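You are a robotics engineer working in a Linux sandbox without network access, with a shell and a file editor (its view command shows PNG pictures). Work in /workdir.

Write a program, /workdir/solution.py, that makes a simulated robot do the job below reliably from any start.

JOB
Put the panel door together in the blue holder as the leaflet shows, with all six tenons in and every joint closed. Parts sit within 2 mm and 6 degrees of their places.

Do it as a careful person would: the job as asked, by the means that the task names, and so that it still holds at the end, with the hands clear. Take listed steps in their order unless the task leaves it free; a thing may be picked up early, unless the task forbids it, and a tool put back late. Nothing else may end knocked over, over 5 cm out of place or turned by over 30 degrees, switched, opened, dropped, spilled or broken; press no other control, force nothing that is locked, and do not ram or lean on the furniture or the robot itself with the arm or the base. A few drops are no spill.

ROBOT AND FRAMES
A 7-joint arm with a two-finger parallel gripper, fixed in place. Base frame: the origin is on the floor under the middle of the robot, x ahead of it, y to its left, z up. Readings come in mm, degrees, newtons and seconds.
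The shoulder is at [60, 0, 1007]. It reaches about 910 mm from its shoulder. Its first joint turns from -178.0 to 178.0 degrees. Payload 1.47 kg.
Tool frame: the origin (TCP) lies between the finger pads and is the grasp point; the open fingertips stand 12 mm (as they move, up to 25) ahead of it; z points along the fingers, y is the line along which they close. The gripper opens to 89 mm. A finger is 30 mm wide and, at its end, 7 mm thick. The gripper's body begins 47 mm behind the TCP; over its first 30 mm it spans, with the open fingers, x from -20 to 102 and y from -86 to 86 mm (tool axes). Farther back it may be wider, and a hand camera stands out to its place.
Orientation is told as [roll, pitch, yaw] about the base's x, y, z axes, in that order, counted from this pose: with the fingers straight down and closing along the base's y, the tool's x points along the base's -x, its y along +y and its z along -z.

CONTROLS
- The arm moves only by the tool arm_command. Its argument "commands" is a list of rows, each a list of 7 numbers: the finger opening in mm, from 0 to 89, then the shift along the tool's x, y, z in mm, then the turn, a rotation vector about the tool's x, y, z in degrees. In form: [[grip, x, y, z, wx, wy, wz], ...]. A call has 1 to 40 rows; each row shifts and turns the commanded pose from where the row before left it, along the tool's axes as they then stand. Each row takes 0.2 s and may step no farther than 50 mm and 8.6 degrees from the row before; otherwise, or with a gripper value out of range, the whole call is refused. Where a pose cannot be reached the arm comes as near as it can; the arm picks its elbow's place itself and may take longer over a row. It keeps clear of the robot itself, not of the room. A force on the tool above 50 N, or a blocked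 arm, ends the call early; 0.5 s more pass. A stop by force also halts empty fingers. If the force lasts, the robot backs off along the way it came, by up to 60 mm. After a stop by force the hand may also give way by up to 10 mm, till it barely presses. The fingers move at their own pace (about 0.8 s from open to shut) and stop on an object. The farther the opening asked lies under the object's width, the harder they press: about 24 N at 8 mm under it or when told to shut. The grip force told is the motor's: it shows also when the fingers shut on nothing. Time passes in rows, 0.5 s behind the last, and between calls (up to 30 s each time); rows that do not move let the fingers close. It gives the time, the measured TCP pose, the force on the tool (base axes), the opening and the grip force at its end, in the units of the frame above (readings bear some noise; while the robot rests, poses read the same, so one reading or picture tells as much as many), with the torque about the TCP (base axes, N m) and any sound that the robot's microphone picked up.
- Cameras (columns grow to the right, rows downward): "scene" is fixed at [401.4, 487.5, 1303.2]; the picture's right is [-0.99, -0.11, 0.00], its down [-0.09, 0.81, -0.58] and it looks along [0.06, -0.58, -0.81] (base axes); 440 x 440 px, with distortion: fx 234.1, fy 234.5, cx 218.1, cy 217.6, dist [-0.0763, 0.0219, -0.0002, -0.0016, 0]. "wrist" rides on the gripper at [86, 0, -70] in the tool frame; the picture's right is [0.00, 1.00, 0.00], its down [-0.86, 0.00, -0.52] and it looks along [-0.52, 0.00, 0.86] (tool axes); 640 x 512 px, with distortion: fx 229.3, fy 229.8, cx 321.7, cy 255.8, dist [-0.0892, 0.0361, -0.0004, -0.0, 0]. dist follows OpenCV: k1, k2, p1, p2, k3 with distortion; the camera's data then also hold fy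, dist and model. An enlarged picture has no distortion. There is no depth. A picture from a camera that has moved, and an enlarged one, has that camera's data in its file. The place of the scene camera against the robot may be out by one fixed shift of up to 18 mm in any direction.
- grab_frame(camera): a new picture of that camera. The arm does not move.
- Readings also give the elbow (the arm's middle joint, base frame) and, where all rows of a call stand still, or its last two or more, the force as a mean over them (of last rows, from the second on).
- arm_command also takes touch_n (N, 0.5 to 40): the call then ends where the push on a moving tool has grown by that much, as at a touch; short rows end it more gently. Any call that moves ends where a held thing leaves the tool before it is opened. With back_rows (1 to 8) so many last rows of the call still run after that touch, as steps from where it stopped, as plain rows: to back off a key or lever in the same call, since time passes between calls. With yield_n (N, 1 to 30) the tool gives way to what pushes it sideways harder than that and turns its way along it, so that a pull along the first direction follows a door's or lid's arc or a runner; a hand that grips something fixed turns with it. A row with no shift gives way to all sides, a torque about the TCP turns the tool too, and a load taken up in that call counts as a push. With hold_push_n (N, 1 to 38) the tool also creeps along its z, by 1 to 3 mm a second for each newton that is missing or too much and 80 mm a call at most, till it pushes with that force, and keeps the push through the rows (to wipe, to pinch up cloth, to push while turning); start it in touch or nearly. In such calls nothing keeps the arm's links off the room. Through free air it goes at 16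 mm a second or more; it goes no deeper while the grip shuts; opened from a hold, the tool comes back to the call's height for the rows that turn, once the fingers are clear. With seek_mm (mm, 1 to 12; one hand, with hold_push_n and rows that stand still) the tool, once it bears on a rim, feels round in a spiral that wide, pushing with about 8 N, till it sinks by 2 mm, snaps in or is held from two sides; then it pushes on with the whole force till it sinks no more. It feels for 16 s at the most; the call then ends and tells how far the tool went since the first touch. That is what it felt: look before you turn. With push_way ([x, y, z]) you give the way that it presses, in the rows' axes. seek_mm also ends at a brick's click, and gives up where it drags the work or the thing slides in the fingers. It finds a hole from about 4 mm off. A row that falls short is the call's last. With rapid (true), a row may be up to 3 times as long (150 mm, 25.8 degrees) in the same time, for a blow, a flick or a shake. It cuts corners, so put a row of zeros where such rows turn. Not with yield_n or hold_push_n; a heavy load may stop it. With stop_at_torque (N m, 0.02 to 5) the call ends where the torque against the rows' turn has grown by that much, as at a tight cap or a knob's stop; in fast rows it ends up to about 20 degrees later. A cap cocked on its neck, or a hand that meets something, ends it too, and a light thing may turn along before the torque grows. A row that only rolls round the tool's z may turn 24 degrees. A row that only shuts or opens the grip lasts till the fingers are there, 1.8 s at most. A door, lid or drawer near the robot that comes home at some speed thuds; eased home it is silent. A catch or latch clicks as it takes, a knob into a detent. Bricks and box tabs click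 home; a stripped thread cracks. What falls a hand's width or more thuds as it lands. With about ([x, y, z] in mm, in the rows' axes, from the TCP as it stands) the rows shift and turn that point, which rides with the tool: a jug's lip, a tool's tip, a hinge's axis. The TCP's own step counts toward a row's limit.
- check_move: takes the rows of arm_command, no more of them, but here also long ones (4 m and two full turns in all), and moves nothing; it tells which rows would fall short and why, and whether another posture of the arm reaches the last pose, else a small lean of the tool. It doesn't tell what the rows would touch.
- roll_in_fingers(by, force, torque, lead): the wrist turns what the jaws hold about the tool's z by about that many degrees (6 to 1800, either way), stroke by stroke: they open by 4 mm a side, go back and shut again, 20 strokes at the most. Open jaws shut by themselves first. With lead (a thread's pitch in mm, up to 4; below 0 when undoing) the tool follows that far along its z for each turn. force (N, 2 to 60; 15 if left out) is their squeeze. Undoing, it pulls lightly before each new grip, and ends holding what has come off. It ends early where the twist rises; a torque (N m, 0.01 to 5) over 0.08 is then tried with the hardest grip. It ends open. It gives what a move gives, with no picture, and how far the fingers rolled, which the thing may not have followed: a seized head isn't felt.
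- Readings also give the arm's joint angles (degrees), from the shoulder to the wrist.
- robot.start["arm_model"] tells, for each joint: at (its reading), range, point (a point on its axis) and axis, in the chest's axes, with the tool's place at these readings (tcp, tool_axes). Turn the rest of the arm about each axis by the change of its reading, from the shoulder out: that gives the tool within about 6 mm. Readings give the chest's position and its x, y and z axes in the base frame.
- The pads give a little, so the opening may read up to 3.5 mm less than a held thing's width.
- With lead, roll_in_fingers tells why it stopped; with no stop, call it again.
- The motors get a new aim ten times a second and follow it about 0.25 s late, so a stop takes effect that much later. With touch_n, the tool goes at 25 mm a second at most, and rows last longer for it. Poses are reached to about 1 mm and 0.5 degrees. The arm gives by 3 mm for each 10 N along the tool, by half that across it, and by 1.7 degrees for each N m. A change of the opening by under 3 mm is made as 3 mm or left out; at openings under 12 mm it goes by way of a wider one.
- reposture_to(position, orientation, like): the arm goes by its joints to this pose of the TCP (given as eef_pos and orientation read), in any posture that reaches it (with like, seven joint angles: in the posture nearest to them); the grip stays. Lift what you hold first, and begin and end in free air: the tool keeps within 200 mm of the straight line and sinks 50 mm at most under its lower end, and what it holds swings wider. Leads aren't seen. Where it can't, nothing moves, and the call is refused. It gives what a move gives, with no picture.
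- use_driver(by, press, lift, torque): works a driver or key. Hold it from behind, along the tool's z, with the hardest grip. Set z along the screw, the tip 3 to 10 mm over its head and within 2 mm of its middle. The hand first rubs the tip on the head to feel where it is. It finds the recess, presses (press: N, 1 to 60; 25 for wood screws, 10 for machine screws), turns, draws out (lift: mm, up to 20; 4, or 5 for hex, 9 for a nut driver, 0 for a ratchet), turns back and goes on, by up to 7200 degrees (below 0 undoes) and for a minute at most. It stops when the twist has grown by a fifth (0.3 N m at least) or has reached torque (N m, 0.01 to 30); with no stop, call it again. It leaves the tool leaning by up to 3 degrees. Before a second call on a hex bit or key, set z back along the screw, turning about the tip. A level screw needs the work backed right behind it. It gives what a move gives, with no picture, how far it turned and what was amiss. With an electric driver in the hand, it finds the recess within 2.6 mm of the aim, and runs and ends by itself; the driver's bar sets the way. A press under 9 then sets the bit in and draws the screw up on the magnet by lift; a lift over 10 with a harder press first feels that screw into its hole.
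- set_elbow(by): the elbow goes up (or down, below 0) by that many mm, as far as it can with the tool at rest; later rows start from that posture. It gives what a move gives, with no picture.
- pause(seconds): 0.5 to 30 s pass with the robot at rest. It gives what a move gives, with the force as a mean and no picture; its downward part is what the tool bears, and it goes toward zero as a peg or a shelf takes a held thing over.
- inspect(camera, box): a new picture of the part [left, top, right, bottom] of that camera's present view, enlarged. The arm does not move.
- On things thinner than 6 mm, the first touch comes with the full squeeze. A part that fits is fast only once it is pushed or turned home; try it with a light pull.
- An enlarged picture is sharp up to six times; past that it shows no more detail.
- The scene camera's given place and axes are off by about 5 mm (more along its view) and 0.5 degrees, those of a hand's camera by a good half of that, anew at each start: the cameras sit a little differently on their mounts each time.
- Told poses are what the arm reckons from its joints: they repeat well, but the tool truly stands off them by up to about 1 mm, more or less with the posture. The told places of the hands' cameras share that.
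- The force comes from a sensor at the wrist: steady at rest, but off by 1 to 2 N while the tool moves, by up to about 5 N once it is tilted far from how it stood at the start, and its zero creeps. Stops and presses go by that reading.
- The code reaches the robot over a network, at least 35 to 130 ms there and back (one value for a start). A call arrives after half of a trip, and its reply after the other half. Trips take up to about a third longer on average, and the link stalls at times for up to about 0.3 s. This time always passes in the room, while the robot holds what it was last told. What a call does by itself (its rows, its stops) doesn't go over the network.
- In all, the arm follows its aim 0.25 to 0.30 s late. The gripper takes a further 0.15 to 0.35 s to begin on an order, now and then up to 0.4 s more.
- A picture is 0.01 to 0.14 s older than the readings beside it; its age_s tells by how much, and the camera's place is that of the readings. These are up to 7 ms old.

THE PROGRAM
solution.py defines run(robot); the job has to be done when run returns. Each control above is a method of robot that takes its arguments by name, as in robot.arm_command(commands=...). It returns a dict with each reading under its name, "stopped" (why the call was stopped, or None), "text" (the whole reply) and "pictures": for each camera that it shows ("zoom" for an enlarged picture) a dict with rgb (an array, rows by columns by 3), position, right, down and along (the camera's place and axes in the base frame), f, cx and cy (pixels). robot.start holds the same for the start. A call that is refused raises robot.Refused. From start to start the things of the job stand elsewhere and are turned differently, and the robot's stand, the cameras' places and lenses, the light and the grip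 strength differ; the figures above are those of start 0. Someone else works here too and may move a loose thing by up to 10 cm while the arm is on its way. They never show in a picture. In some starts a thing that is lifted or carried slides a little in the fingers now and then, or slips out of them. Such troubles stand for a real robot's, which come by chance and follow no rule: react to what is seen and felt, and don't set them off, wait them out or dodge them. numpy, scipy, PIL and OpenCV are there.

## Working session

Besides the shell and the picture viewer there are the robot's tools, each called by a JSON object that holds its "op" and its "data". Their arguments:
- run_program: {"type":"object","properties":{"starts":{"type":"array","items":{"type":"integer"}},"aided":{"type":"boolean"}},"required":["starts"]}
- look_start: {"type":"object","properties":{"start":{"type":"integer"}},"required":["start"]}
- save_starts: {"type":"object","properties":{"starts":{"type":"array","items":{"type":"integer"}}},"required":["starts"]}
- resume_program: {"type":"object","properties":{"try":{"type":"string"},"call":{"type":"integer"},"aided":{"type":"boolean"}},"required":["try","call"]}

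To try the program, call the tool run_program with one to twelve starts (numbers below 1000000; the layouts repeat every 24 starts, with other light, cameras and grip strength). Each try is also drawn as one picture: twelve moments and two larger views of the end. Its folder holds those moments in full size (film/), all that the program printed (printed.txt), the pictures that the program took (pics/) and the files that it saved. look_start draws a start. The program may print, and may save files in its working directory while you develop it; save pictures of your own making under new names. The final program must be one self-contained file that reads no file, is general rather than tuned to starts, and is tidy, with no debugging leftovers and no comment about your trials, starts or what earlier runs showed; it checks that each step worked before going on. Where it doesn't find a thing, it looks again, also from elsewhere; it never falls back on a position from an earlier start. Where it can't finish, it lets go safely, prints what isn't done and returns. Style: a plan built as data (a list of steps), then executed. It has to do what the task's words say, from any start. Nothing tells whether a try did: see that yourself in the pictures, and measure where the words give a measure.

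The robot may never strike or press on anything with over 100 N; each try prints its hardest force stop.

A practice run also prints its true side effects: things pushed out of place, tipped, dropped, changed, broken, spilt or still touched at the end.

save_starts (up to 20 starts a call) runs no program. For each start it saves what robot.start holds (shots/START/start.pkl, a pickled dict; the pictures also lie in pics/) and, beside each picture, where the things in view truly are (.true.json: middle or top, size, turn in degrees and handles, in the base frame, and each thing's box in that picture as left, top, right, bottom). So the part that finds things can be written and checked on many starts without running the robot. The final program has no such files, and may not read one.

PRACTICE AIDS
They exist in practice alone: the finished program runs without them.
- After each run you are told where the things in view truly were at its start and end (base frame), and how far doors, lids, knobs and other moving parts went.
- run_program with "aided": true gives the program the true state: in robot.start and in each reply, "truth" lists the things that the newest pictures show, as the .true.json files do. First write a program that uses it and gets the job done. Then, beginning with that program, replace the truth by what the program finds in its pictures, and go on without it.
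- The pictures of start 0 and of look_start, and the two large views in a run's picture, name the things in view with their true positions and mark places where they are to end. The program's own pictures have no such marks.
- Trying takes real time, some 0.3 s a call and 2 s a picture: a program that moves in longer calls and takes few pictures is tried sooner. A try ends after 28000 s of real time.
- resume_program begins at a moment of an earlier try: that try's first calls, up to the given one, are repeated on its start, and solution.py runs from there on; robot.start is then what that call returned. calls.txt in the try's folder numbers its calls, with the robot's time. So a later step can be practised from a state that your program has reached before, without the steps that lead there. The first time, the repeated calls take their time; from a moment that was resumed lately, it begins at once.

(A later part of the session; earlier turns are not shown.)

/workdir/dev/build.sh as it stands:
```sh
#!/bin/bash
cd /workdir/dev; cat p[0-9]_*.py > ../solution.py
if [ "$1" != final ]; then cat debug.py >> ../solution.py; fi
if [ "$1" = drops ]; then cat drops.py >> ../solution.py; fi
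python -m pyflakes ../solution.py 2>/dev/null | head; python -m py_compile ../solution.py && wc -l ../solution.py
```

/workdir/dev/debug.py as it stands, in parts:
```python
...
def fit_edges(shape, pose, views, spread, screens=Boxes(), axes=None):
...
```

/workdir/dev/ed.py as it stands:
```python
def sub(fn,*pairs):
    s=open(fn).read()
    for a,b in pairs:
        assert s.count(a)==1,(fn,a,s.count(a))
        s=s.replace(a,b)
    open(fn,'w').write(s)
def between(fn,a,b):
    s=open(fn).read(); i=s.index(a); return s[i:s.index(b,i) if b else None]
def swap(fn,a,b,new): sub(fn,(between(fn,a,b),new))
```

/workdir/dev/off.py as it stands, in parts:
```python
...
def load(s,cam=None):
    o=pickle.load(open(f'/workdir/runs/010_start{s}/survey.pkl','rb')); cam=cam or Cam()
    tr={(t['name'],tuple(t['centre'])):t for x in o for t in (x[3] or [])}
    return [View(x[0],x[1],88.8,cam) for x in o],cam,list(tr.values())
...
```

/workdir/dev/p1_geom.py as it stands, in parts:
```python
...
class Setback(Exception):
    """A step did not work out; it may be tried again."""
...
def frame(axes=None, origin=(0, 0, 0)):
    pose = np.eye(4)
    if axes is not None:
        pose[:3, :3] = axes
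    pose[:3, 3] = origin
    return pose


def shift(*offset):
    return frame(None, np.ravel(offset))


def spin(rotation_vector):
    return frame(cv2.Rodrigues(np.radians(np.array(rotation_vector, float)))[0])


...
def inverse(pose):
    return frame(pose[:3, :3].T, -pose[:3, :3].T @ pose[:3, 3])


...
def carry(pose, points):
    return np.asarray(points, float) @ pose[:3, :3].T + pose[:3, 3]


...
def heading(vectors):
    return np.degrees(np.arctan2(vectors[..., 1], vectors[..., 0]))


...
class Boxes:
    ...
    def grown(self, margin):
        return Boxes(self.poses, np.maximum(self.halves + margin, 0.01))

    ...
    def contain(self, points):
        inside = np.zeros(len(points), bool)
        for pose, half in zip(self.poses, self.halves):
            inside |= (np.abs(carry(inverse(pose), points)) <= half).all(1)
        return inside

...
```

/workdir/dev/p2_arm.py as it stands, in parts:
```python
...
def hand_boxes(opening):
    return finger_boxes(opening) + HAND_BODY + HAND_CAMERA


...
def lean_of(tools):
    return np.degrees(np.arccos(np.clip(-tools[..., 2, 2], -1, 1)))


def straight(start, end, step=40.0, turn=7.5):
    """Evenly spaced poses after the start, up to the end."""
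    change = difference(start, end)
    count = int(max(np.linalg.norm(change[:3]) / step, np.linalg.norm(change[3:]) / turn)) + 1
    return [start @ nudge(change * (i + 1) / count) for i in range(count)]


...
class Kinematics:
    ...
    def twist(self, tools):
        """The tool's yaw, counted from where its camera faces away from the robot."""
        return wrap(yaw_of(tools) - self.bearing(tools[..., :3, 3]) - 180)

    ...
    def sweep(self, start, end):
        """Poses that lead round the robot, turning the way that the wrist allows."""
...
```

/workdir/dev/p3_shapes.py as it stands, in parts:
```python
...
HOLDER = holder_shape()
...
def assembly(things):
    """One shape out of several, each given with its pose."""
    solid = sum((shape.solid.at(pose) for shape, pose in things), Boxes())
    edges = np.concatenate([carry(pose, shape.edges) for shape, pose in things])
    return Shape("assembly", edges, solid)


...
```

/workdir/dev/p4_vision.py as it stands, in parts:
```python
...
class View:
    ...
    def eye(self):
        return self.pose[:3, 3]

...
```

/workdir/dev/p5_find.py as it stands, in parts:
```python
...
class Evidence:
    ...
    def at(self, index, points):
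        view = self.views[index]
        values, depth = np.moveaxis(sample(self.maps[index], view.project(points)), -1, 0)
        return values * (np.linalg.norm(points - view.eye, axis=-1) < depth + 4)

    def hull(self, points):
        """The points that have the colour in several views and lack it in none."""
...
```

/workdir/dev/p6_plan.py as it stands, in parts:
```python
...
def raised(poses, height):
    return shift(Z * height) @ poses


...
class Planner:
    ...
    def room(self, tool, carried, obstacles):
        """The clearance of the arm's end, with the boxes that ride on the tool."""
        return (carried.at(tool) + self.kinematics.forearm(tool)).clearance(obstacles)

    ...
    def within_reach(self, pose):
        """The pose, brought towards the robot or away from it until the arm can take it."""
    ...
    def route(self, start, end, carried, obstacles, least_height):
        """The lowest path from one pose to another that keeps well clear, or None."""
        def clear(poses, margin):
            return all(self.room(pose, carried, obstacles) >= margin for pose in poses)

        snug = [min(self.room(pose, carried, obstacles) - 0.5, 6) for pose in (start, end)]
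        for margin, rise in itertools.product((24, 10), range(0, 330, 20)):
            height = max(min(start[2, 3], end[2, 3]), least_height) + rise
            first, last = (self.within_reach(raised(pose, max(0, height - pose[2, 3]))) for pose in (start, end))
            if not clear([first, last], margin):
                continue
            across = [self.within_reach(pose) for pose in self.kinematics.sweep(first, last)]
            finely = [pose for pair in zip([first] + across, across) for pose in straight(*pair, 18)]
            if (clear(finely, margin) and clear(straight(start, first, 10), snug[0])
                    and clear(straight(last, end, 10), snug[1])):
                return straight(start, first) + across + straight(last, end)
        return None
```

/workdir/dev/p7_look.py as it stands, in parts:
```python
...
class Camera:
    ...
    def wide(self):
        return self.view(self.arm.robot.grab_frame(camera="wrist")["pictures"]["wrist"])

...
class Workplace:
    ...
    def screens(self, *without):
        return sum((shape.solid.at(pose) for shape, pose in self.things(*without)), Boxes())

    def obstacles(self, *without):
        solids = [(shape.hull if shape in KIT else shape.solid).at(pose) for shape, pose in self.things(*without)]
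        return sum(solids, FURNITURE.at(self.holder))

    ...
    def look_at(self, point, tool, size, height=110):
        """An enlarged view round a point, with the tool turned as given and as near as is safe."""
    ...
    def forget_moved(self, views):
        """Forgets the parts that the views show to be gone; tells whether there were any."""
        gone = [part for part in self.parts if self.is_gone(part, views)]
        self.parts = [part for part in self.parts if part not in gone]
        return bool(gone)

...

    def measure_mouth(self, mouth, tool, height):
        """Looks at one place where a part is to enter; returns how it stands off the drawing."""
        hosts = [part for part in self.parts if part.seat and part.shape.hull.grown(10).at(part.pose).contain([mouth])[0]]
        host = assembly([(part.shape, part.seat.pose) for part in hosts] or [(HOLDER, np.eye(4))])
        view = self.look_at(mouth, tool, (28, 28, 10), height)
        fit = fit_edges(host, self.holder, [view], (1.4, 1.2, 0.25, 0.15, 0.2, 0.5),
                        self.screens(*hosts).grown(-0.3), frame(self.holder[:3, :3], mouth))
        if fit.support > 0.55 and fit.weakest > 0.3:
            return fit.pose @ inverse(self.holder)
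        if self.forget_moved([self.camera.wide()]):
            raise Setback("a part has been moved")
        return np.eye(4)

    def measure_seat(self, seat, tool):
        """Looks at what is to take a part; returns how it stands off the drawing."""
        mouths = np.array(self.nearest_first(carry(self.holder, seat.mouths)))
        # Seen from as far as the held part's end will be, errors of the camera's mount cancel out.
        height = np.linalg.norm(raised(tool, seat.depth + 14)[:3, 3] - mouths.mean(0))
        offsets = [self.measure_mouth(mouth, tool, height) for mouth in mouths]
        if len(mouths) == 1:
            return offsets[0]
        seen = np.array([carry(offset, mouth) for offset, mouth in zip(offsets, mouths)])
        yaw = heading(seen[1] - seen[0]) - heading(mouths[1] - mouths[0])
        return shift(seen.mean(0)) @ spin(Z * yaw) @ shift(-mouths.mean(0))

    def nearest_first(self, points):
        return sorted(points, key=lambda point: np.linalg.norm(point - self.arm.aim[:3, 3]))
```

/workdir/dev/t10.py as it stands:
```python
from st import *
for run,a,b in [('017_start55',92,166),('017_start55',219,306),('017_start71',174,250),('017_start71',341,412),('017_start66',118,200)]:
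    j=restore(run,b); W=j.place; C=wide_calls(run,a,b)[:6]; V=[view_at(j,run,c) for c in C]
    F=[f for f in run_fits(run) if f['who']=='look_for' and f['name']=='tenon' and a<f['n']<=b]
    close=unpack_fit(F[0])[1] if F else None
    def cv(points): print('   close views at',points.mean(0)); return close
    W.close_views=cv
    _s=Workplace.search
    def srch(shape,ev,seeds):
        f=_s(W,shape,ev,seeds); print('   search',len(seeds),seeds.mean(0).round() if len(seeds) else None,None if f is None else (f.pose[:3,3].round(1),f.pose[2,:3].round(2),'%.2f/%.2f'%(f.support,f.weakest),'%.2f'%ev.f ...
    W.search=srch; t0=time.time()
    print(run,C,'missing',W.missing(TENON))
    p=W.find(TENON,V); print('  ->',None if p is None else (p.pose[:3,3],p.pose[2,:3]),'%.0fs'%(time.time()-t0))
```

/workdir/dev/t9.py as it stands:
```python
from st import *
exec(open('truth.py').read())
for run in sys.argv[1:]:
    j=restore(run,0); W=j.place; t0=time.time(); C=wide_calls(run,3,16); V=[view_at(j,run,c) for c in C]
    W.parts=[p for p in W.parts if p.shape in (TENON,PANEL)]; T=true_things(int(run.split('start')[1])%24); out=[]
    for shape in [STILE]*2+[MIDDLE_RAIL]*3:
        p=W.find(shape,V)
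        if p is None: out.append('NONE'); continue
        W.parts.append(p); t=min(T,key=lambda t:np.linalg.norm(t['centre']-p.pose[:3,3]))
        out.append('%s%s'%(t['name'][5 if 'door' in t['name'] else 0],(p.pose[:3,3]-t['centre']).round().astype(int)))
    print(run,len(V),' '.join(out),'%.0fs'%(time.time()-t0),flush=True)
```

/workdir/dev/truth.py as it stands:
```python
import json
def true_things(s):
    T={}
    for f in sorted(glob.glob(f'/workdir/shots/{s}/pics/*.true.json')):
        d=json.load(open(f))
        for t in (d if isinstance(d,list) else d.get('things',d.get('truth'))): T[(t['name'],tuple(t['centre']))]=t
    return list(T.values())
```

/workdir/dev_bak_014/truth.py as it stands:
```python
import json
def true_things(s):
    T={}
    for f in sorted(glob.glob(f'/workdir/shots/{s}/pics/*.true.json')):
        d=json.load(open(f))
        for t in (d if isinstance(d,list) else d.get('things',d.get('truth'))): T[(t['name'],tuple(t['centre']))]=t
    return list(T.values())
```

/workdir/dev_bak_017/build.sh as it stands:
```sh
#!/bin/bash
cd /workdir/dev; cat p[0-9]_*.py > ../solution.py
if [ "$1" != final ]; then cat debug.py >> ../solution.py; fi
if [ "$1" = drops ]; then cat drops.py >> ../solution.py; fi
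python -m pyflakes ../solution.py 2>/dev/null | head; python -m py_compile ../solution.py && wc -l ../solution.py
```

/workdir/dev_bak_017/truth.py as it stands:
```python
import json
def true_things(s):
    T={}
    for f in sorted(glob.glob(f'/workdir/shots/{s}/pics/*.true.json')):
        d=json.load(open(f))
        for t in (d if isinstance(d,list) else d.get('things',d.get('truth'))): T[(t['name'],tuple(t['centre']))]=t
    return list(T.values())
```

```bash
cd /workdir/dev; export PYTHONPATH=.:$PYTHONPATH; cat > /tmp/e.py <<'E'
from ed import *
swap('p7_look.py','    def measure_mouth(self','    def nearest_first','''    def measure_mouth(self, mouth, tool, height):
        """Looks at one place where a part is to enter; returns how it stands off the drawing, or None."""
        hosts = [part for part in self.parts
                 if part.seat and part.shape.hull.grown(10).at(part.pose).contain([mouth])[0]]
        host = assembly([(part.shape, part.seat.pose) for part in hosts] or [(HOLDER, np.eye(4))])
        view = self.look_at(mouth, tool, (28, 28, 10), height)
        fit = fit_edges(host, self.holder, [view], (1.4, 1.2, 0.25, 0.15, 0.2, 0.5),
                        self.screens(*hosts).grown(-0.3), frame(self.holder[:3, :3], mouth))
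        if fit.support > 0.55 and fit.weakest > 0.3:
            return fit.pose @ inverse(self.holder)
        if self.forget_moved([self.camera.wide()]):
            raise Setback("a part has been moved")
        return None

    def measure_seat(self, seat, tool):
        """Looks at what is to take a part; returns how it stands off the drawing."""
        mouths = np.array(self.nearest_first(carry(self.holder, seat.mouths)))
        # Seen from as far as the held part's end will be, errors of the camera's mount cancel out.
        height = np.linalg.norm(raised(tool, seat.depth + 14)[:3, 3] - mouths.mean(0))
        offsets = [offset for mouth in mouths if (offset := self.measure_mouth(mouth, tool, height)) is not None]
        if len(offsets) < 2:
            return next(iter(offsets), np.eye(4))
        seen = np.array([carry(offset, mouth) for offset, mouth in zip(offsets, mouths)])
        yaw = heading(seen[1] - seen[0]) - heading(mouths[1] - mouths[0])
        return shift(seen.mean(0)) @ spin(Z * yaw) @ shift(-mouths.mean(0))

''')
E
python /tmp/e.py; sed -i 's/W.find(shape,V)/W.find(shape,V,True)/; s/\[MIDDLE_RAIL\]\*3/[END_RAIL]*3/' t9.py; sed -i 's/W.find(TENON,V)/W.find(TENON,V,True)/' t10.py; ./build.sh; (python t9.py 017_start55 017_start71 017_start54 017_start66 017_start49 017_start68 &  timeout 550 python t8.py 2>&1 | tail -26 | cut -c1-200; wait)
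```

```text
2015 ../solution.py
017_start55 7 s[1 1 0] s[0 0 0] m[1 1 0] e[0 1 0] e[0 1 0] 45s
017_start71 7 s[ 0  0 -1] s[ 1  0 -1] e[1 0 0] e[0 0 0] m[1 1 0] 36s
017_start54 7 s[0 2 0] s[0 1 0] e[-1  2  0] e[-1  3  0] m[0 2 0] 45s
017_start66 7 s[1 1 0] s[0 0 0] e[1 0 0] m[1 1 0] e[1 1 0] 33s
017_start49 7 s[1 1 0] s[1 1 0] e[1 1 0] e[1 1 0] m[1 1 0] 32s
017_start68 7 s[0 1 0] s[0 1 0] e[0 1 0] e[0 1 0] m[1 1 0] 33s
0 35s ten[ 0 10] w20 l0/0 t-31/-19 c4.1 | end[ 0 52] w40 l45/45 t46/-20 c5.2 | PARK end[ 0 48] w40 l15/15 t-2/0 c2.1 | mid[-2 48] w20 l30/30 t-59/83 c1.4 | pan[21 54] w6 l45/45 t-66/88 c3.2 | pan[-3 5
1 26s mid[ 0 38] w40 l30/30 t-20/-7 c2.5 | PARK end[ -6 -48] w20 l51/15 t-30/-71 c3.0 | NOROUTE | end[-6 46] w20 l60/30 t119/-82 c3.6 | end[ 0 39] w40 l15/15 t33/-19 c1.7 | pan[21 54] w6 l45/45 t-66/8
2 23s ten[ 1 11] w8 l0/0 t44/-87 c1.2 | ten[ 0 13] w8 l0/0 t53/-87 c1.6 | ten[-1 12] w8 l15/15 t54/75 c1.6 | ten[-1 12] w8 l15/15 t59/-70 c1.6
3 21s mid[ 3 48] w20 l45/45 t63/87 c2.8 | ten[ 0 13] w8 l0/0 t52/86 c1.6 | ten[-1 12] w8 l15/15 t53/-77 c1.6 | ten[-1 12] w8 l15/15 t57/71 c1.6
4 16s ten[ 1 12] w8 l15/15 t36/86 c1.6 | ten[ 0 13] w8 l0/0 t37/69 c1.6 | ten[-1 12] w8 l15/15 t41/56 c1.5
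5 27s PARK mid[  0 -42] w40 l30/60 t-17/87 c8.0 | ten[ 0 13] w8 l0/0 t48/81 c1.6 | ten[-1 12] w8 l15/15 t48/-82 c1.6 | ten[-1 12] w8 l15/15 t52/66 c1.6
6 26s mid[ 0 38] w40 l30/30 t-20/-2 c2.5 | PARK end[  0 -36] w40 l45/45 t-23/-86 c7.0 | ten[ 0 13] w8 l0/0 t48/86 c1.6 | ten[-1 12] w8 l15/15 t56/-78 c1.6 | ten[-1 12] w8 l15/15 t60/72 c1.6
7 24s PARK end[  0 -50] w40 l45/45 t-38/-43 c7.0 | ten[ 0 13] w8 l0/0 t51/81 c1.6 | ten[-1 12] w8 l15/15 t52/-83 c1.6 | ten[ 0 13] w8 l0/0 t55/68 c1.6
8 22s end[-2 48] w20 l30/30 t-19/96 c1.4 | mid[-2 48] w20 l30/30 t33/83 c1.4 | pan[21 54] w6 l45/45 t-66/88 c3.2 | pan[-3 50] w6 l30/30 t-71/76 c1.5 | ten[ 1 12] w8 l15/15 t54/70 c2.3 | ten[ 0 13] w8 
9 27s end[-2 48] w20 l30/30 t52/-102 c1.5 | ten[ 0 13] w8 l0/0 t59/-87 c1.6 | ten[-1 12] w8 l15/15 t62/77 c1.6 | ten[-1 12] w8 l15/15 t64/-73 c1.6
10 18s ten[-1 12] w8 l15/15 t40/-87 c1.6 | ten[ 0 13] w8 l0/0 t41/74 c1.6 | ten[-1 12] w8 l15/15 t44/60 c1.5
11 20s ten[-1 12] w8 l15/15 t48/-87 c1.6 | ten[ 0 13] w8 l0/0 t48/77 c1.6 | ten[ 0 13] w8 l0/0 t51/64 c1.6
12 20s ten[ 0 13] w8 l0/0 t48/86 c1.6 | ten[-1 12] w8 l15/15 t52/-77 c1.6 | ten[-1 12] w8 l15/15 t57/71 c1.6
13 15s ten[-1 12] w8 l15/15 t37/-87 c1.6 | ten[ 0 13] w8 l0/0 t41/74 c1.6 | ten[-1 12] w8 l15/15 t44/60 c1.5
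14 17s ten[ 0 13] w8 l0/0 t55/86 c1.6 | ten[-1 12] w8 l15/15 t56/-78 c1.6 | ten[-1 12] w8 l15/15 t60/72 c1.6
15 16s ten[ 0 13] w8 l0/0 t48/-87 c1.6 | ten[-1 12] w8 l15/15 t54/75 c1.6 | ten[-1 12] w8 l15/15 t59/-70 c1.6
16 17s end[-2 48] w20 l30/30 t37/92 c1.4 | NOROUTE | ten[-1 12] w8 l15/15 t36/-87 c1.6 | ten[ 0 13] w8 l0/0 t40/74 c1.6 | ten[-1 12] w8 l15/15 t44/60 c1.5
17 20s end[-2 38] w20 l30/30 t-53/-102 c1.5 | ten[ 0 13] w8 l0/0 t59/-87 c1.6 | ten[-1 12] w8 l15/15 t62/77 c1.6 | ten[-1 12] w8 l15/15 t64/-73 c1.6
18 15s end[-8 31] w20 l45/45 t-12/76 c3.1 | ten[ 0 13] w8 l0/0 t59/-87 c1.6 | ten[-1 12] w8 l15/15 t62/77 c1.6 | ten[-1 12] w8 l15/15 t64/-73 c1.6
19 23s ten[ 0 10] w20 l0/0 t-37/-22 c4.2 | mid[ 0 38] w40 l30/30 t-16/-8 c2.5 | end[-2 48] w20 l30/30 t-108/66 c1.5 | ten[ 0 13] w8 l0/0 t44/81 c1.6 | ten[-1 12] w8 l15/15 t48/-82 c1.6 | ten[-1 12] w8
20 24s mid[-13  -1] w20 l45/45 t-28/84 c4.0 | ten[ 0 13] w8 l0/0 t52/86 c1.6 | ten[-1 12] w8 l15/15 t53/-77 c1.6 | ten[-1 12] w8 l15/15 t57/71 c1.6
21 18s mid[-2 48] w20 l30/30 t-61/75 c1.4 | ten[-1 12] w8 l15/15 t40/-87 c1.6 | ten[ 0 13] w8 l0/0 t41/74 c1.6 | ten[-1 12] w8 l15/15 t44/60 c1.5
22 16s ten[ 0 13] w8 l0/0 t41/80 c1.6 | ten[-1 12] w8 l15/15 t44/-81 c1.6 | ten[-1 12] w8 l15/15 t49/64 c1.5
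23 9s mid[ 7 43] w20 l45/45 t48/73 c2.9 | ten[ 1 12] w8 l15/15 t41/87 c1.6 | ten[ 0 13] w8 l0/0 t41/71 c1.6 | ten[ 0 13] w8 l0/0 t44/58 c1.6
```

```bash
cd /workdir/dev; cat t8.py
```

```text
exec(open('/workdir/dev/off.py').read()); exec(open('truth.py').read())
M=pickle.load(open('mounts2.pkl','rb'))
class R:
    class Refused(Exception): pass
def tpose(t,s):
    c=t['centre']; n=t['name']
    if 'stile' in n: return STILE,shift(c)@spin(Z*t['yaw'])@spin(X*t['tilt'])
    if 'tenon' in n: return TENON,shift(c)@spin(Z*t['yaw'])
    if 'panel' in n: return PANEL,shift(c)@spin(Z*t['yaw'])@spin(X*2.4)
    sh=END_RAIL if 'end' in n else MIDDLE_RAIL
    if t['tilt']<5: return sh,shift(c[0],c[1],t['foot_top_z'][0]+62.5)@spin(Z*t['yaw'])
    if c[2]==750: return sh,shift(c)@spin(Z*t['yaw'])@spin(X*90)
    return sh,shift(c)@spin(Z*t['yaw'])@spin(Y*t['tilt'])
def desc(j,part,tr):
    k=j.arm.kinematics; a=part.pose@tr.grasp.tool; b=tr.tool
    qa,qb=k.elbow_up(a),k.elbow_up(b)
    bad=''.join('!IK' for q,p in ((qa,a),(qb,b)) if distance(k.forward(q)[0],p)[0]>1)
    return '%s%s w%d l%d/%d t%d/%d c%.1f%s'%(part.shape.name[:3],tr.grasp.contact.round().astype(int)[::2],tr.grasp.width,lean_of(a)+.5,lean_of(b)+.5,k.twist(a),k.twist(b),tr.cost,bad)
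for s in [int(a) for a in sys.argv[1:]] or range(24):
    r=R(); r.start=pickle.load(open(f'/workdir/shots/{s}/start.pkl','rb')); j=Joiner(r); W=j.place; T=true_things(s); t0=time.time()
    up=[t for t in T if 'stile' in t['name'] and t['tilt']>90][0]['centre']
    W.holder=shift(up[0]+170,up[1],759)@spin(Z*-90)
    W.leaflet=M[s][2] if s in M else W.holder@shift(-40,150,-19)
    W.parts=[Part(*tpose(t,s)) for t in T if any(k in t['name'] for k in ('stile','tenon','panel','rail'))]
    log=[]; j.arm.aim=W.stations()[0]; j.arm.gap=j.arm.opening=30
    def go(p,load):
        W.load=load; path=W.route_to(p)
        if path is None: log.append('NOROUTE')
        j.arm.aim=p
    def move(part,tr,rise,seat):
        d=desc(j,part,tr)
        if tr.cost>1.2 or '!' in d or not seat: log.append(('' if seat else 'PARK ')+d)
        j.arm.gap=j.arm.opening=tr.grasp.opening
        t=part.pose@tr.grasp.tool; go(backed(t),Boxes()); W.parts.remove(part); j.arm.aim=raised(t,LIFT); j.arm.gap=tr.grasp.width; j.arm.opening=0
        go(raised(tr.tool,rise),part.shape.hull.at(inverse(tr.grasp.tool))); j.arm.aim=backed(tr.tool); W.parts.append(Part(part.shape,raised(tr.goal,-seat.drop if seat else 0),seat))
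    j.fit_part=lambda part,tr,seat:move(part,tr,seat.depth+HOVER-seat.drop,seat)
    j.park=lambda part,tr:move(part,tr,LIFT,None)
    try:
        for it in range(20):
            seats=next(filter(None,map(j.open_seats,PLAN)),None)
            if not seats: break
            j.advance(seats)
        else: log.append('LOOP')
    except Setback as e: log.append('FAIL '+str(e))
    print(s,'%.0fs'%(time.time()-t0),' | '.join(log),flush=True)
```

```bash
cd /workdir/dev; export PYTHONPATH=.:$PYTHONPATH; python - <<'E'
s=open('t8.py').read()
s=s.replace("if path is None: log.append('NOROUTE')","""if path is None:
            log.append('NOROUTE'); P=W.planner; k=j.arm.kinematics; a=j.arm.aim; carried=hand_boxes(j.arm.gap)+load; obs=W.obstacles()
            print('NR',len(load.poses),a[:3,3],lean_of(a),k.twist(a),p[:3,3],lean_of(p),k.twist(p),'room',P.room(a,carried,obs),P.room(p,carried,obs))
            for rise in (0,40,80,120,160,240):
                h=min(a[2,3],p[2,3])+rise; f,l=(P.within_reach(raised(q,max(0,h-q[2,3]))) for q in (a,p))
                ac=[P.within_reach(q) for q in k.sweep(f,l)]
                print('  ',rise,f[:3,3],l[:3,3],'%.0f %.0f'%(P.room(f,carried,obs),P.room(l,carried,obs)),'%.0f'%min(P.room(q,carried,obs) for q in ac),'%.1f %.1f'%(min(P.room(q,carried,obs) for q in straight(a,f,10)),min(P.room(q,carried,obs) for q in straight(l,p,10))))""")
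open('/tmp/t8b.py','w').write(s)
E
python /tmp/t8b.py 16 1 | cut -c1-200
```

```text
NR 0 [555.   -53.09 964.82] 30.000000000000004 96.09781908066975 [604.85 478.31 895.43] 15.000000000000043 61.70271092737312 room 17.097015694976918 5.499999999999947
   0 [555.   -53.09 964.82] [604.85 478.31 895.43] 17 5 4 17.1 5.5
   40 [555.   -53.09 964.82] [600.35 474.35 935.43] 17 35 8 17.1 4.4
   80 [555.   -53.09 975.43] [591.33 466.43 975.43] 26 40 22 21.7 4.0
   120 [ 555.    -53.09 1015.43] [ 577.81  454.55 1015.43] 40 40 40 24.4 4.4
   160 [ 555.    -53.09 1055.43] [ 564.28  442.67 1055.43] 40 40 40 24.9 4.6
   240 [ 555.    -53.09 1135.43] [ 532.73  414.95 1135.43] 40 40 40 25.3 4.5
16 22s end[-2 48] w20 l30/30 t37/92 c1.4 | NOROUTE | ten[-1 12] w8 l15/15 t36/-87 c1.6 | ten[ 0 13] w8 l0/0 t40/74 c1.6 | ten[-1 12] w8 l15/15 t44/60 c1.5
NR 1 [821.17 355.27 810.52] 50.99999999999997 -30.02830851691624 [ 505.   -150.07  818.67] 14.99999999999997 -71.37851942072439 room 16.392292679175306 5.033544498795017
   0 [821.17 355.27 810.52] [ 505.   -150.07  818.67] 16 5 -43 16.4 5.0
   40 [821.17 355.27 850.52] [ 505.   -150.07  850.52] 38 4 -43 18.7 4.0
   80 [821.17 355.27 890.52] [ 505.   -150.07  890.52] 40 33 -31 19.4 3.5
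   120 [821.17 355.27 930.52] [ 505.   -150.07  930.52] 40 40 -3 19.6 3.5
   160 [821.17 355.27 970.52] [ 505.   -150.07  970.52] 40 40 11 19.8 3.5
   240 [ 815.73  352.73 1050.52] [ 505.   -150.07 1050.52] 40 40 40 19.8 3.4
1 24s mid[ 0 38] w40 l30/30 t-20/-7 c2.5 | PARK end[ -6 -48] w20 l51/15 t-30/-71 c3.0 | NOROUTE | end[-6 46] w20 l60/30 t119/-82 c3.6 | end[ 0 39] w40 l15/15 t33/-19 c1.7 | pan[21 54] w6 l45/45 t-66/8
```

```bash
cd /workdir/dev; export PYTHONPATH=.:$PYTHONPATH; cat > /tmp/e.py <<'E'
from ed import *
sub('p6_plan.py',
("""        snug = [min(self.room(pose, carried, obstacles) - 0.5, 6) for pose in (start, end)]
        for margin, rise in itertools.product((24, 10), range(0, 330, 20)):
""","""        rooms = np.array([self.room(pose, carried, obstacles) for pose in (start, end)])
        for (margin, snug), rise in itertools.product(((24, 6), (24, 2.5), (10, 2.5), (8, 0.5)), range(0, 330, 20)):
            leaving, coming = np.minimum(rooms - 0.5, snug)
"""),
("""            if (clear(finely, margin) and clear(straight(start, first, 10), snug[0])
                    and clear(straight(last, end, 10), snug[1])):
""","""            if (clear(straight(start, first, 10), leaving) and clear(straight(last, end, 10), coming)
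                    and clear(finely, margin)):
"""))
E
python /tmp/e.py; python t8.py 1 16 | grep -c NOROUTE; ./build.sh; cp -r /workdir/dev /workdir/dev_bak_019
```

```text
0
2016 ../solution.py
```

{"op": "run_program", "data": {"starts": [72,73,74,75,76,77,78,79,80,81,82,83], "aided": true}}

```text
start 72: the program ran to its end; ended at 815 s after 425 calls; force stops 0; side effects: none; picture: runs/019_start72/film.png
truly, at the start (base frame, mm): door stile middle [605.0, 71.0, 769.0], turned 103.0 degrees; door stile middle [535.0, 80.0, 769.0], turned -90.0 degrees; end rail middle [783.0, 205.0, 811.0], turned -77.0 degrees; middle rail middle [733.0, 318.0, 811.0], turned -34.0 degrees; end rail middle [746.0, 457.0, 811.0], turned -11.0 degrees; loose tenon middle [520.0, 415.0, 767.0], turned -90.0 degrees; loose tenon middle [520.0, 365.0, 767.0], turned -90.0 degrees; loose tenon middle [520.0, 315.0, 767.0], turned -90.0 degrees; loose tenon middle [575.0, 415.0, 767.0], turned -90.0 degrees; loose tenon middle [575.0, 365.0, 767.0], turned -90.0 degrees; loose tenon middle [575.0, 315.0, 767.0], turned -90.0 degrees; door panel middle [582.0, -220.0, 818.0], turned -90.0 degrees; door panel middle [682.0, -220.0, 818.0], turned -90.0 degrees
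truly, at the end (base frame, mm): door stile middle [706.0, 81.0, 779.0], turned -90.0 degrees; door stile middle [706.0, 80.0, 944.0], turned -90.0 degrees; end rail middle [706.0, -69.0, 861.0], turned 89.0 degrees; middle rail middle [706.0, 81.0, 861.0], turned 89.0 degrees; end rail middle [706.0, 231.0, 861.0], turned -89.0 degrees; door panel middle [706.0, 6.0, 861.0], turned 90.0 degrees; door panel middle [706.0, 156.0, 861.0], turned 90.0 degrees; door holder middle [705.0, 80.0, 763.0], turned -90.0 degrees; door parts board middle [645.0, 80.0, 755.0], turned -90.0 degrees; door leaflet middle [934.0, 26.0, 873.0], turned -90.0 degrees
Setback: the arm was stopped on its way (stopped in row 7: the held thing left the tool; the commanded pose is now the measured one).
Setback: the end rail slipped out of the fingers.
The door is put together.

start 73: the program ran to its end; ended at 816 s after 425 calls; force stops 0; side effects: none; picture: runs/019_start73/film.png
truly, at the start (base frame, mm): door stile middle [610.0, 80.0, 769.0], turned -90.0 degrees; door stile middle [535.0, 80.0, 769.0], turned -90.0 degrees; end rail middle [644.0, 448.0, 811.0], turned -19.0 degrees; middle rail middle [750.0, 438.0, 811.0], turned -78.0 degrees; end rail middle [870.0, 351.0, 793.0], turned -5.0 degrees; loose tenon middle [520.0, 415.0, 767.0], turned -90.0 degrees; loose tenon middle [520.0, 365.0, 767.0], turned -90.0 degrees; loose tenon middle [520.0, 315.0, 767.0], turned -90.0 degrees; loose tenon middle [575.0, 415.0, 767.0], turned -90.0 degrees; loose tenon middle [575.0, 365.0, 767.0], turned -90.0 degrees; loose tenon middle [575.0, 315.0, 767.0], turned -90.0 degrees; door panel middle [582.0, -220.0, 818.0], turned -90.0 degrees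; door panel middle [682.0, -220.0, 818.0], turned -90.0 degrees; door parts board middle [645.0, 80.0, 755.0], turned -90.0 degrees; door holder middle [705.0, 80.0, 763.0], turned -90.0 degrees
truly, at the end (base frame, mm): door stile middle [705.0, 80.0, 779.0], turned -90.0 degrees; door stile middle [706.0, 80.0, 944.0], turned -90.0 degrees; end rail middle [706.0, 230.0, 861.0], turned -89.0 degrees; middle rail middle [706.0, 80.0, 861.0], turned -90.0 degrees; end rail middle [706.0, -70.0, 861.0], turned 90.0 degrees; door panel middle [706.0, 5.0, 861.0], turned 90.0 degrees; door panel middle [706.0, 155.0, 861.0], turned 90.0 degrees; door holder middle [705.0, 80.0, 763.0], turned -90.0 degrees; door parts board middle [645.0, 80.0, 755.0], turned -90.0 degrees
Setback: the end rail is not where it was.
The door is put together.

start 74: the program ran to its end; ended at 733 s after 365 calls; force stops 0; side effects: none; picture: runs/019_start74/film.png
truly, at the start (base frame, mm): door stile middle [440.0, -65.0, 769.0], turned -90.0 degrees; door stile middle [385.0, -20.0, 769.0], turned -90.0 degrees; end rail middle [638.0, 6.0, 811.0], turned 88.0 degrees; middle rail middle [645.0, 218.0, 811.0], turned 13.0 degrees; end rail middle [531.0, 336.0, 811.0], turned -112.0 degrees; loose tenon middle [370.0, 315.0, 767.0], turned -90.0 degrees; loose tenon middle [370.0, 265.0, 767.0], turned -90.0 degrees; loose tenon middle [370.0, 215.0, 767.0], turned -90.0 degrees; loose tenon middle [425.0, 315.0, 767.0], turned -90.0 degrees; loose tenon middle [425.0, 265.0, 767.0], turned -90.0 degrees; loose tenon middle [425.0, 215.0, 767.0], turned -90.0 degrees; door panel middle [432.0, -320.0, 818.0], turned -90.0 degrees; door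 panel middle [532.0, -320.0, 818.0], turned -90.0 degrees; door holder middle [555.0, -20.0, 763.0], turned -90.0 degrees; door parts board middle [495.0, -20.0, 755.0], turned -90.0 degrees; door leaflet middle [793.0, 71.0, 873.0], turned -90.0 degrees
truly, at the end (base frame, mm): door stile middle [555.0, -21.0, 779.0], turned -90.0 degrees; door stile middle [556.0, -21.0, 944.0], turned -90.0 degrees; end rail middle [556.0, -171.0, 861.0], turned 91.0 degrees; middle rail middle [555.0, -21.0, 861.0], turned -90.0 degrees; end rail middle [556.0, 129.0, 861.0], turned -90.0 degrees; door panel middle [555.0, 54.0, 861.0], turned 90.0 degrees; door panel middle [555.0, -96.0, 861.0], turned -90.0 degrees; door holder middle [555.0, -20.0, 763.0], turned -90.0 degrees; door parts board middle [495.0, -20.0, 755.0], turned -90.0 degrees
The door is put together.

start 75: the program ran to its end; ended at 695 s after 374 calls; force stops 0; side effects: none; picture: runs/019_start75/film.png
truly, at the start (base frame, mm): door stile middle [510.0, 30.0, 769.0], turned -90.0 degrees; door stile middle [435.0, 30.0, 769.0], turned -90.0 degrees; end rail middle [561.0, 450.0, 802.0], turned 127.0 degrees; middle rail middle [724.0, 386.0, 802.0], turned -87.0 degrees; end rail middle [670.0, 417.0, 811.0], turned 75.0 degrees; loose tenon middle [420.0, 365.0, 767.0], turned -90.0 degrees; loose tenon middle [420.0, 315.0, 767.0], turned -90.0 degrees; loose tenon middle [420.0, 265.0, 767.0], turned -90.0 degrees; loose tenon middle [475.0, 365.0, 767.0], turned -90.0 degrees; loose tenon middle [475.0, 315.0, 767.0], turned -90.0 degrees; loose tenon middle [475.0, 265.0, 767.0], turned -90.0 degrees; door panel middle [482.0, -270.0, 818.0], turned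 -90.0 degrees; door panel middle [583.0, -270.0, 818.0], turned -90.0 degrees; door parts board middle [545.0, 30.0, 755.0], turned -90.0 degrees; door holder middle [605.0, 30.0, 763.0], turned -90.0 degrees
truly, at the end (base frame, mm): door stile middle [605.0, 29.0, 779.0], turned -90.0 degrees; door stile middle [605.0, 29.0, 944.0], turned -90.0 degrees; end rail middle [606.0, 179.0, 861.0], turned -90.0 degrees; middle rail middle [605.0, 29.0, 861.0], turned -90.0 degrees; end rail middle [606.0, -121.0, 861.0], turned 90.0 degrees; door panel middle [605.0, -45.0, 861.0], turned -90.0 degrees; door panel middle [605.0, 104.0, 861.0], turned 90.0 degrees; door parts board middle [545.0, 30.0, 755.0], turned -90.0 degrees; door holder middle [605.0, 30.0, 763.0], turned -90.0 degrees
The door is put together.

start 76: the program ran to its end; ended at 723 s after 375 calls; force stops 0; side effects: none; picture: runs/019_start76/film.png
truly, at the start (base frame, mm): door stile middle [467.0, 220.0, 769.0], turned -96.0 degrees; door stile middle [385.0, 180.0, 769.0], turned -90.0 degrees; end rail middle [338.0, 372.0, 811.0], turned 19.0 degrees; middle rail middle [639.0, 432.0, 811.0], turned -15.0 degrees; end rail middle [530.0, 401.0, 811.0], turned 65.0 degrees; loose tenon middle [370.0, 515.0, 767.0], turned -90.0 degrees; loose tenon middle [370.0, 465.0, 767.0], turned -90.0 degrees; loose tenon middle [370.0, 415.0, 767.0], turned -90.0 degrees; loose tenon middle [425.0, 515.0, 767.0], turned -90.0 degrees; loose tenon middle [425.0, 465.0, 767.0], turned -90.0 degrees; loose tenon middle [425.0, 415.0, 767.0], turned -90.0 degrees; door panel middle [432.0, -120.0, 818.0], turned -90.0 degrees; door panel middle [532.0, -120.0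, 818.0], turned -90.0 degrees; door parts board middle [495.0, 180.0, 755.0], turned -90.0 degrees; door holder middle [555.0, 180.0, 763.0], turned -90.0 degrees
truly, at the end (base frame, mm): door stile middle [555.0, 180.0, 779.0], turned -90.0 degrees; door stile middle [385.0, 180.0, 769.0], turned -90.0 degrees; end rail middle [555.0, 29.0, 861.0], turned 90.0 degrees; middle rail middle [555.0, 180.0, 861.0], turned 90.0 degrees; end rail middle [556.0, 330.0, 861.0], turned -90.0 degrees; loose tenon middle [370.0, 415.0, 767.0], turned -90.0 degrees; loose tenon middle [425.0, 465.0, 767.0], turned -90.0 degrees; loose tenon middle [425.0, 415.0, 767.0], turned -90.0 degrees; door panel middle [432.0, -120.0, 818.0], turned -90.0 degrees; door panel middle [532.0, -120.0, 818.0], turned -90.0 degrees; blue t-shirt middle [562.0, -382.0, 758.0], its own corners (two of the hem, then the upper outer ends) [[412.0, -497.0, 742.0], [495.0, -371.0, 765.0], [445.0, -444.0, 746.0], [324.0, -417.0, 747.0]], the middle of its top edge [426.0, -255.0, 742.0], 25% lying open; door holder middle [555.0, 180.0, 763.0], turned -90.0 degrees; door parts board middle [495.0, 180.0, 755.0], turned -90.0 degrees
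Setback: a part has been moved.
Setback: a part has been moved.
Setback: a part has been moved.
Setback: a part has been moved.
Setback: a part has been moved.
Setback: a part has been moved.
Setback: a part has been moved.
Setback: a part has been moved.
Not done: two panels down the grooves.
Not done: three tenons into the rails.
Not done: upper stile onto the tenons.
Not done: closing the joints.

start 77: the program ran to its end; ended at 743 s after 400 calls; force stops 0; side effects: none; picture: runs/019_start77/film.png
truly, at the start (base frame, mm): door stile middle [510.0, 80.0, 769.0], turned -90.0 degrees; door stile middle [435.0, 80.0, 769.0], turned -90.0 degrees; end rail middle [550.0, 325.0, 811.0], turned -175.0 degrees; middle rail middle [797.0, 430.0, 750.0], turned 104.0 degrees; end rail middle [699.0, 316.0, 811.0], turned -175.0 degrees; loose tenon middle [420.0, 415.0, 767.0], turned -90.0 degrees; loose tenon middle [420.0, 365.0, 767.0], turned -90.0 degrees; loose tenon middle [420.0, 315.0, 767.0], turned -90.0 degrees; loose tenon middle [475.0, 415.0, 767.0], turned -90.0 degrees; loose tenon middle [475.0, 365.0, 767.0], turned -90.0 degrees; loose tenon middle [475.0, 315.0, 767.0], turned -90.0 degrees; door panel middle [482.0, -220.0, 818.0], turned -90.0 degrees; door panel middle [582.0, -220.0, 818.0], turned -90.0 degrees; door parts board middle [545.0, 80.0, 755.0], turned -90.0 degrees; door holder middle [605.0, 80.0, 763.0], turned -90.0 degrees; door leaflet middle [872.0, 78.0, 873.0], turned -94.0 degrees
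truly, at the end (base frame, mm): door stile middle [605.0, 80.0, 779.0], turned -90.0 degrees; door stile middle [606.0, 80.0, 944.0], turned -90.0 degrees; end rail middle [605.0, -71.0, 861.0], turned 90.0 degrees; middle rail middle [606.0, 79.0, 861.0], turned -90.0 degrees; end rail middle [606.0, 229.0, 861.0], turned -90.0 degrees; door panel middle [605.0, 4.0, 861.0], turned 90.0 degrees; door panel middle [606.0, 154.0, 861.0], turned 90.0 degrees; door holder middle [605.0, 80.0, 763.0], turned -90.0 degrees; door parts board middle [545.0, 80.0, 755.0], turned -90.0 degrees
The door is put together.

start 78: the program ran to its end; ended at 1380 s after 524 calls; force stops 0; side effects: none; picture: runs/019_start78/film.png
truly, at the start (base frame, mm): door stile middle [560.0, 30.0, 769.0], turned -90.0 degrees; door stile middle [485.0, 30.0, 769.0], turned -90.0 degrees; end rail middle [482.0, 457.0, 802.0], turned -116.0 degrees; middle rail middle [756.0, 380.0, 811.0], turned 98.0 degrees; end rail middle [832.0, 313.0, 750.0], turned 90.0 degrees; loose tenon middle [470.0, 365.0, 767.0], turned -90.0 degrees; loose tenon middle [470.0, 315.0, 767.0], turned -90.0 degrees; loose tenon middle [470.0, 265.0, 767.0], turned -90.0 degrees; loose tenon middle [525.0, 365.0, 767.0], turned -90.0 degrees; loose tenon middle [525.0, 315.0, 767.0], turned -90.0 degrees; loose tenon middle [525.0, 265.0, 767.0], turned -90.0 degrees; door panel middle [532.0, -270.0, 818.0], turned -90.0 degrees; door panel middle [632.0, -270.0, 818.0], turned -90.0 degrees
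truly, at the end (base frame, mm): door stile middle [655.0, 30.0, 779.0], turned -90.0 degrees; door stile middle [485.0, 30.0, 769.0], turned -90.0 degrees; end rail middle [655.0, 179.0, 861.0], turned -90.0 degrees; middle rail middle [656.0, 30.0, 861.0], turned 89.0 degrees; end rail middle [655.0, -120.0, 861.0], turned 91.0 degrees; loose tenon middle [470.0, 365.0, 767.0], turned -90.0 degrees; loose tenon middle [470.0, 265.0, 767.0], turned -90.0 degrees; loose tenon middle [525.0, 265.0, 767.0], turned -90.0 degrees; door panel middle [459.0, -254.0, 761.0], turned -96.0 degrees; door panel middle [655.0, -44.0, 861.0], turned -90.0 degrees
Setback: the arm was stopped on its way (stopped in row 6: the held thing left the tool; the commanded pose is now the measured one).
Setback: the panel slipped out of the fingers.
Setback: no panel is in sight.
Setback: no panel can be taken as it lies.
Setback: no panel can be taken as it lies.
Setback: no panel is in sight.
Setback: no panel is in sight.
Setback: no panel is in sight.
Setback: no panel can be taken as it lies.
Setback: no panel can be taken as it lies.
Not done: two panels down the grooves.
Not done: three tenons into the rails.
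Not done: upper stile onto the tenons.
Not done: closing the joints.

start 79: the program ran to its end; ended at 721 s after 378 calls; force stops 0; side effects: none; picture: runs/019_start79/film.png
truly, at the start (base frame, mm): door stile middle [560.0, 80.0, 769.0], turned -90.0 degrees; door stile middle [485.0, 80.0, 769.0], turned -90.0 degrees; end rail middle [425.0, 498.0, 802.0], turned 64.0 degrees; middle rail middle [712.0, 298.0, 811.0], turned 10.0 degrees; end rail middle [850.0, 340.0, 750.0], turned 77.0 degrees; loose tenon middle [470.0, 415.0, 767.0], turned -90.0 degrees; loose tenon middle [470.0, 365.0, 767.0], turned -90.0 degrees; loose tenon middle [470.0, 315.0, 767.0], turned -90.0 degrees; loose tenon middle [525.0, 415.0, 767.0], turned -90.0 degrees; loose tenon middle [525.0, 365.0, 767.0], turned -90.0 degrees; loose tenon middle [525.0, 315.0, 767.0], turned -90.0 degrees; door panel middle [532.0, -220.0, 818.0], turned -90.0 degrees; door panel middle [632.0, -220.0, 818.0], turned -90.0 degrees
truly, at the end (base frame, mm): door stile middle [656.0, 80.0, 779.0], turned -90.0 degrees; door stile middle [656.0, 81.0, 944.0], turned -90.0 degrees; end rail middle [656.0, 230.0, 861.0], turned -90.0 degrees; middle rail middle [656.0, 81.0, 861.0], turned 89.0 degrees; end rail middle [656.0, -69.0, 861.0], turned 89.0 degrees; door panel middle [656.0, 5.0, 861.0], turned 90.0 degrees; door panel middle [656.0, 156.0, 861.0], turned 90.0 degrees; door holder middle [655.0, 80.0, 763.0], turned -90.0 degrees; door parts board middle [595.0, 80.0, 755.0], turned -90.0 degrees; door leaflet middle [877.0, 68.0, 873.0], turned -90.0 degrees
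The door is put together.

start 80: the program ran to its end; ended at 843 s after 419 calls; force stops 0; side effects: none; picture: runs/019_start80/film.png
truly, at the start (base frame, mm): door stile middle [610.0, 80.0, 769.0], turned -90.0 degrees; door stile middle [535.0, 80.0, 769.0], turned -90.0 degrees; end rail middle [787.0, 130.0, 811.0], turned -148.0 degrees; middle rail middle [752.0, 318.0, 811.0], turned 58.0 degrees; end rail middle [738.0, 437.0, 811.0], turned 13.0 degrees; loose tenon middle [520.0, 415.0, 767.0], turned -90.0 degrees; loose tenon middle [520.0, 365.0, 767.0], turned -90.0 degrees; loose tenon middle [520.0, 315.0, 767.0], turned -90.0 degrees; loose tenon middle [575.0, 415.0, 767.0], turned -90.0 degrees; loose tenon middle [575.0, 365.0, 767.0], turned -90.0 degrees; loose tenon middle [575.0, 315.0, 767.0], turned -90.0 degrees; door panel middle [582.0, -220.0, 818.0], turned -90.0 degrees; door panel middle [682.0, -220.0, 818.0], turned -90.0 degrees; door parts board middle [645.0, 80.0, 755.0], turned -90.0 degrees; door holder middle [705.0, 80.0, 763.0], turned -90.0 degrees
truly, at the end (base frame, mm): door stile middle [706.0, 80.0, 779.0], turned -90.0 degrees; door stile middle [535.0, 80.0, 769.0], turned -90.0 degrees; end rail middle [705.0, 230.0, 861.0], turned -90.0 degrees; middle rail middle [705.0, 80.0, 861.0], turned 90.0 degrees; end rail middle [706.0, -69.0, 861.0], turned 90.0 degrees; loose tenon middle [520.0, 315.0, 767.0], turned -90.0 degrees; loose tenon middle [575.0, 365.0, 767.0], turned -90.0 degrees; loose tenon middle [575.0, 315.0, 767.0], turned -90.0 degrees; door panel middle [706.0, 156.0, 861.0], turned 90.0 degrees; door panel middle [682.0, -220.0, 818.0], turned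 -90.0 degrees
Setback: the arm was stopped on its way (stopped in row 5: the held thing left the tool; the commanded pose is now the measured one).
Setback: the tenon slipped out of the fingers.
Setback: the middle rail did not stay in place.
Setback: no panel can be taken as it lies.
Setback: no panel can be taken as it lies.
Setback: no panel can be taken as it lies.
Setback: no panel can be taken as it lies.
Setback: no panel can be taken as it lies.
Setback: no panel can be taken as it lies.
Setback: no panel can be taken as it lies.
Setback: no panel can be taken as it lies.
Not done: two panels down the grooves.
Not done: three tenons into the rails.
Not done: upper stile onto the tenons.
Not done: closing the joints.

start 81: the program ran to its end; ended at 728 s after 362 calls; force stops 0; side effects: none; picture: runs/019_start81/film.png
truly, at the start (base frame, mm): door stile middle [560.0, -20.0, 769.0], turned -90.0 degrees; door stile middle [485.0, -20.0, 769.0], turned -90.0 degrees; end rail middle [590.0, 201.0, 811.0], turned -123.0 degrees; middle rail middle [687.0, 360.0, 811.0], turned 161.0 degrees; end rail middle [744.0, 333.0, 811.0], turned 78.0 degrees; loose tenon middle [470.0, 315.0, 767.0], turned -90.0 degrees; loose tenon middle [470.0, 265.0, 767.0], turned -90.0 degrees; loose tenon middle [470.0, 215.0, 767.0], turned -90.0 degrees; loose tenon middle [525.0, 315.0, 767.0], turned -90.0 degrees; loose tenon middle [525.0, 265.0, 767.0], turned -90.0 degrees; loose tenon middle [525.0, 215.0, 767.0], turned -90.0 degrees; door panel middle [532.0, -320.0, 818.0], turned -90.0 degrees; door panel middle [632.0, -320.0, 818.0], turned -90.0 degrees; door parts board middle [595.0, -20.0, 755.0], turned -90.0 degrees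; door holder middle [655.0, -20.0, 763.0], turned -90.0 degrees
truly, at the end (base frame, mm): door stile middle [655.0, -20.0, 779.0], turned -90.0 degrees; door stile middle [655.0, -20.0, 944.0], turned -90.0 degrees; end rail middle [655.0, -169.0, 861.0], turned 89.0 degrees; middle rail middle [655.0, -20.0, 861.0], turned 90.0 degrees; end rail middle [655.0, 130.0, 861.0], turned -90.0 degrees; door panel middle [655.0, 55.0, 861.0], turned 90.0 degrees; door panel middle [656.0, -95.0, 861.0], turned -90.0 degrees; door parts board middle [595.0, -20.0, 755.0], turned -90.0 degrees; door holder middle [655.0, -20.0, 763.0], turned -90.0 degrees
The door is put together.

start 82: the program ran to its end; ended at 767 s after 391 calls; force stops 0; side effects: none; picture: runs/019_start82/film.png
truly, at the start (base frame, mm): door stile middle [460.0, 130.0, 769.0], turned -90.0 degrees; door stile middle [385.0, 130.0, 769.0], turned -90.0 degrees; end rail middle [468.0, 357.0, 811.0], turned 112.0 degrees; middle rail middle [601.0, 368.0, 811.0], turned -136.0 degrees; end rail middle [630.0, 476.0, 811.0], turned 7.0 degrees; loose tenon middle [370.0, 465.0, 767.0], turned -90.0 degrees; loose tenon middle [370.0, 415.0, 767.0], turned -90.0 degrees; loose tenon middle [370.0, 365.0, 767.0], turned -90.0 degrees; loose tenon middle [425.0, 465.0, 767.0], turned -90.0 degrees; loose tenon middle [425.0, 415.0, 767.0], turned -90.0 degrees; loose tenon middle [425.0, 365.0, 767.0], turned -90.0 degrees; door panel middle [432.0, -170.0, 818.0], turned -90.0 degrees; door panel middle [532.0, -170.0, 818.0], turned -90.0 degrees; door parts board middle [495.0, 130.0, 755.0], turned -90.0 degrees; door holder middle [555.0, 130.0, 763.0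], turned -90.0 degrees
truly, at the end (base frame, mm): door stile middle [555.0, 130.0, 779.0], turned -90.0 degrees; door stile middle [556.0, 130.0, 944.0], turned -90.0 degrees; end rail middle [555.0, 279.0, 861.0], turned -89.0 degrees; middle rail middle [555.0, 130.0, 861.0], turned -90.0 degrees; end rail middle [556.0, -20.0, 861.0], turned 90.0 degrees; door panel middle [556.0, 55.0, 861.0], turned 90.0 degrees; door panel middle [555.0, 204.0, 861.0], turned 90.0 degrees; door parts board middle [495.0, 130.0, 755.0], turned -90.0 degrees; door holder middle [555.0, 130.0, 763.0], turned -90.0 degrees
Setback: the stile is not where it was.
The door is put together.

start 83: the program ran to its end; ended at 732 s after 384 calls; force stops 0; side effects: none; picture: runs/019_start83/film.png
truly, at the start (base frame, mm): door stile middle [560.0, 130.0, 769.0], turned -90.0 degrees; door stile middle [485.0, 130.0, 769.0], turned -90.0 degrees; end rail middle [445.0, 317.0, 811.0], turned 116.0 degrees; middle rail middle [646.0, 492.0, 811.0], turned -133.0 degrees; end rail middle [645.0, 354.0, 811.0], turned 53.0 degrees; loose tenon middle [470.0, 465.0, 767.0], turned -90.0 degrees; loose tenon middle [470.0, 415.0, 767.0], turned -90.0 degrees; loose tenon middle [470.0, 365.0, 767.0], turned -90.0 degrees; loose tenon middle [525.0, 465.0, 767.0], turned -90.0 degrees; loose tenon middle [525.0, 415.0, 767.0], turned -90.0 degrees; loose tenon middle [525.0, 365.0, 767.0], turned -90.0 degrees; door panel middle [532.0, -170.0, 818.0], turned -90.0 degrees; door panel middle [632.0, -170.0, 818.0], turned -90.0 degrees
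truly, at the end (base frame, mm): door stile middle [655.0, 129.0, 779.0], turned -90.0 degrees; door stile middle [656.0, 129.0, 944.0], turned -90.0 degrees; end rail middle [656.0, 279.0, 861.0], turned -90.0 degrees; middle rail middle [656.0, 128.0, 861.0], turned -90.0 degrees; end rail middle [655.0, -21.0, 861.0], turned 90.0 degrees; door panel middle [655.0, 53.0, 861.0], turned 90.0 degrees; door panel middle [656.0, 203.0, 861.0], turned 90.0 degrees; door holder middle [655.0, 130.0, 763.0], turned -90.0 degrees; door parts board middle [595.0, 130.0, 755.0], turned -90.0 degrees; door leaflet middle [877.0, 137.0, 873.0], turned -89.0 degrees
The door is put together.
```

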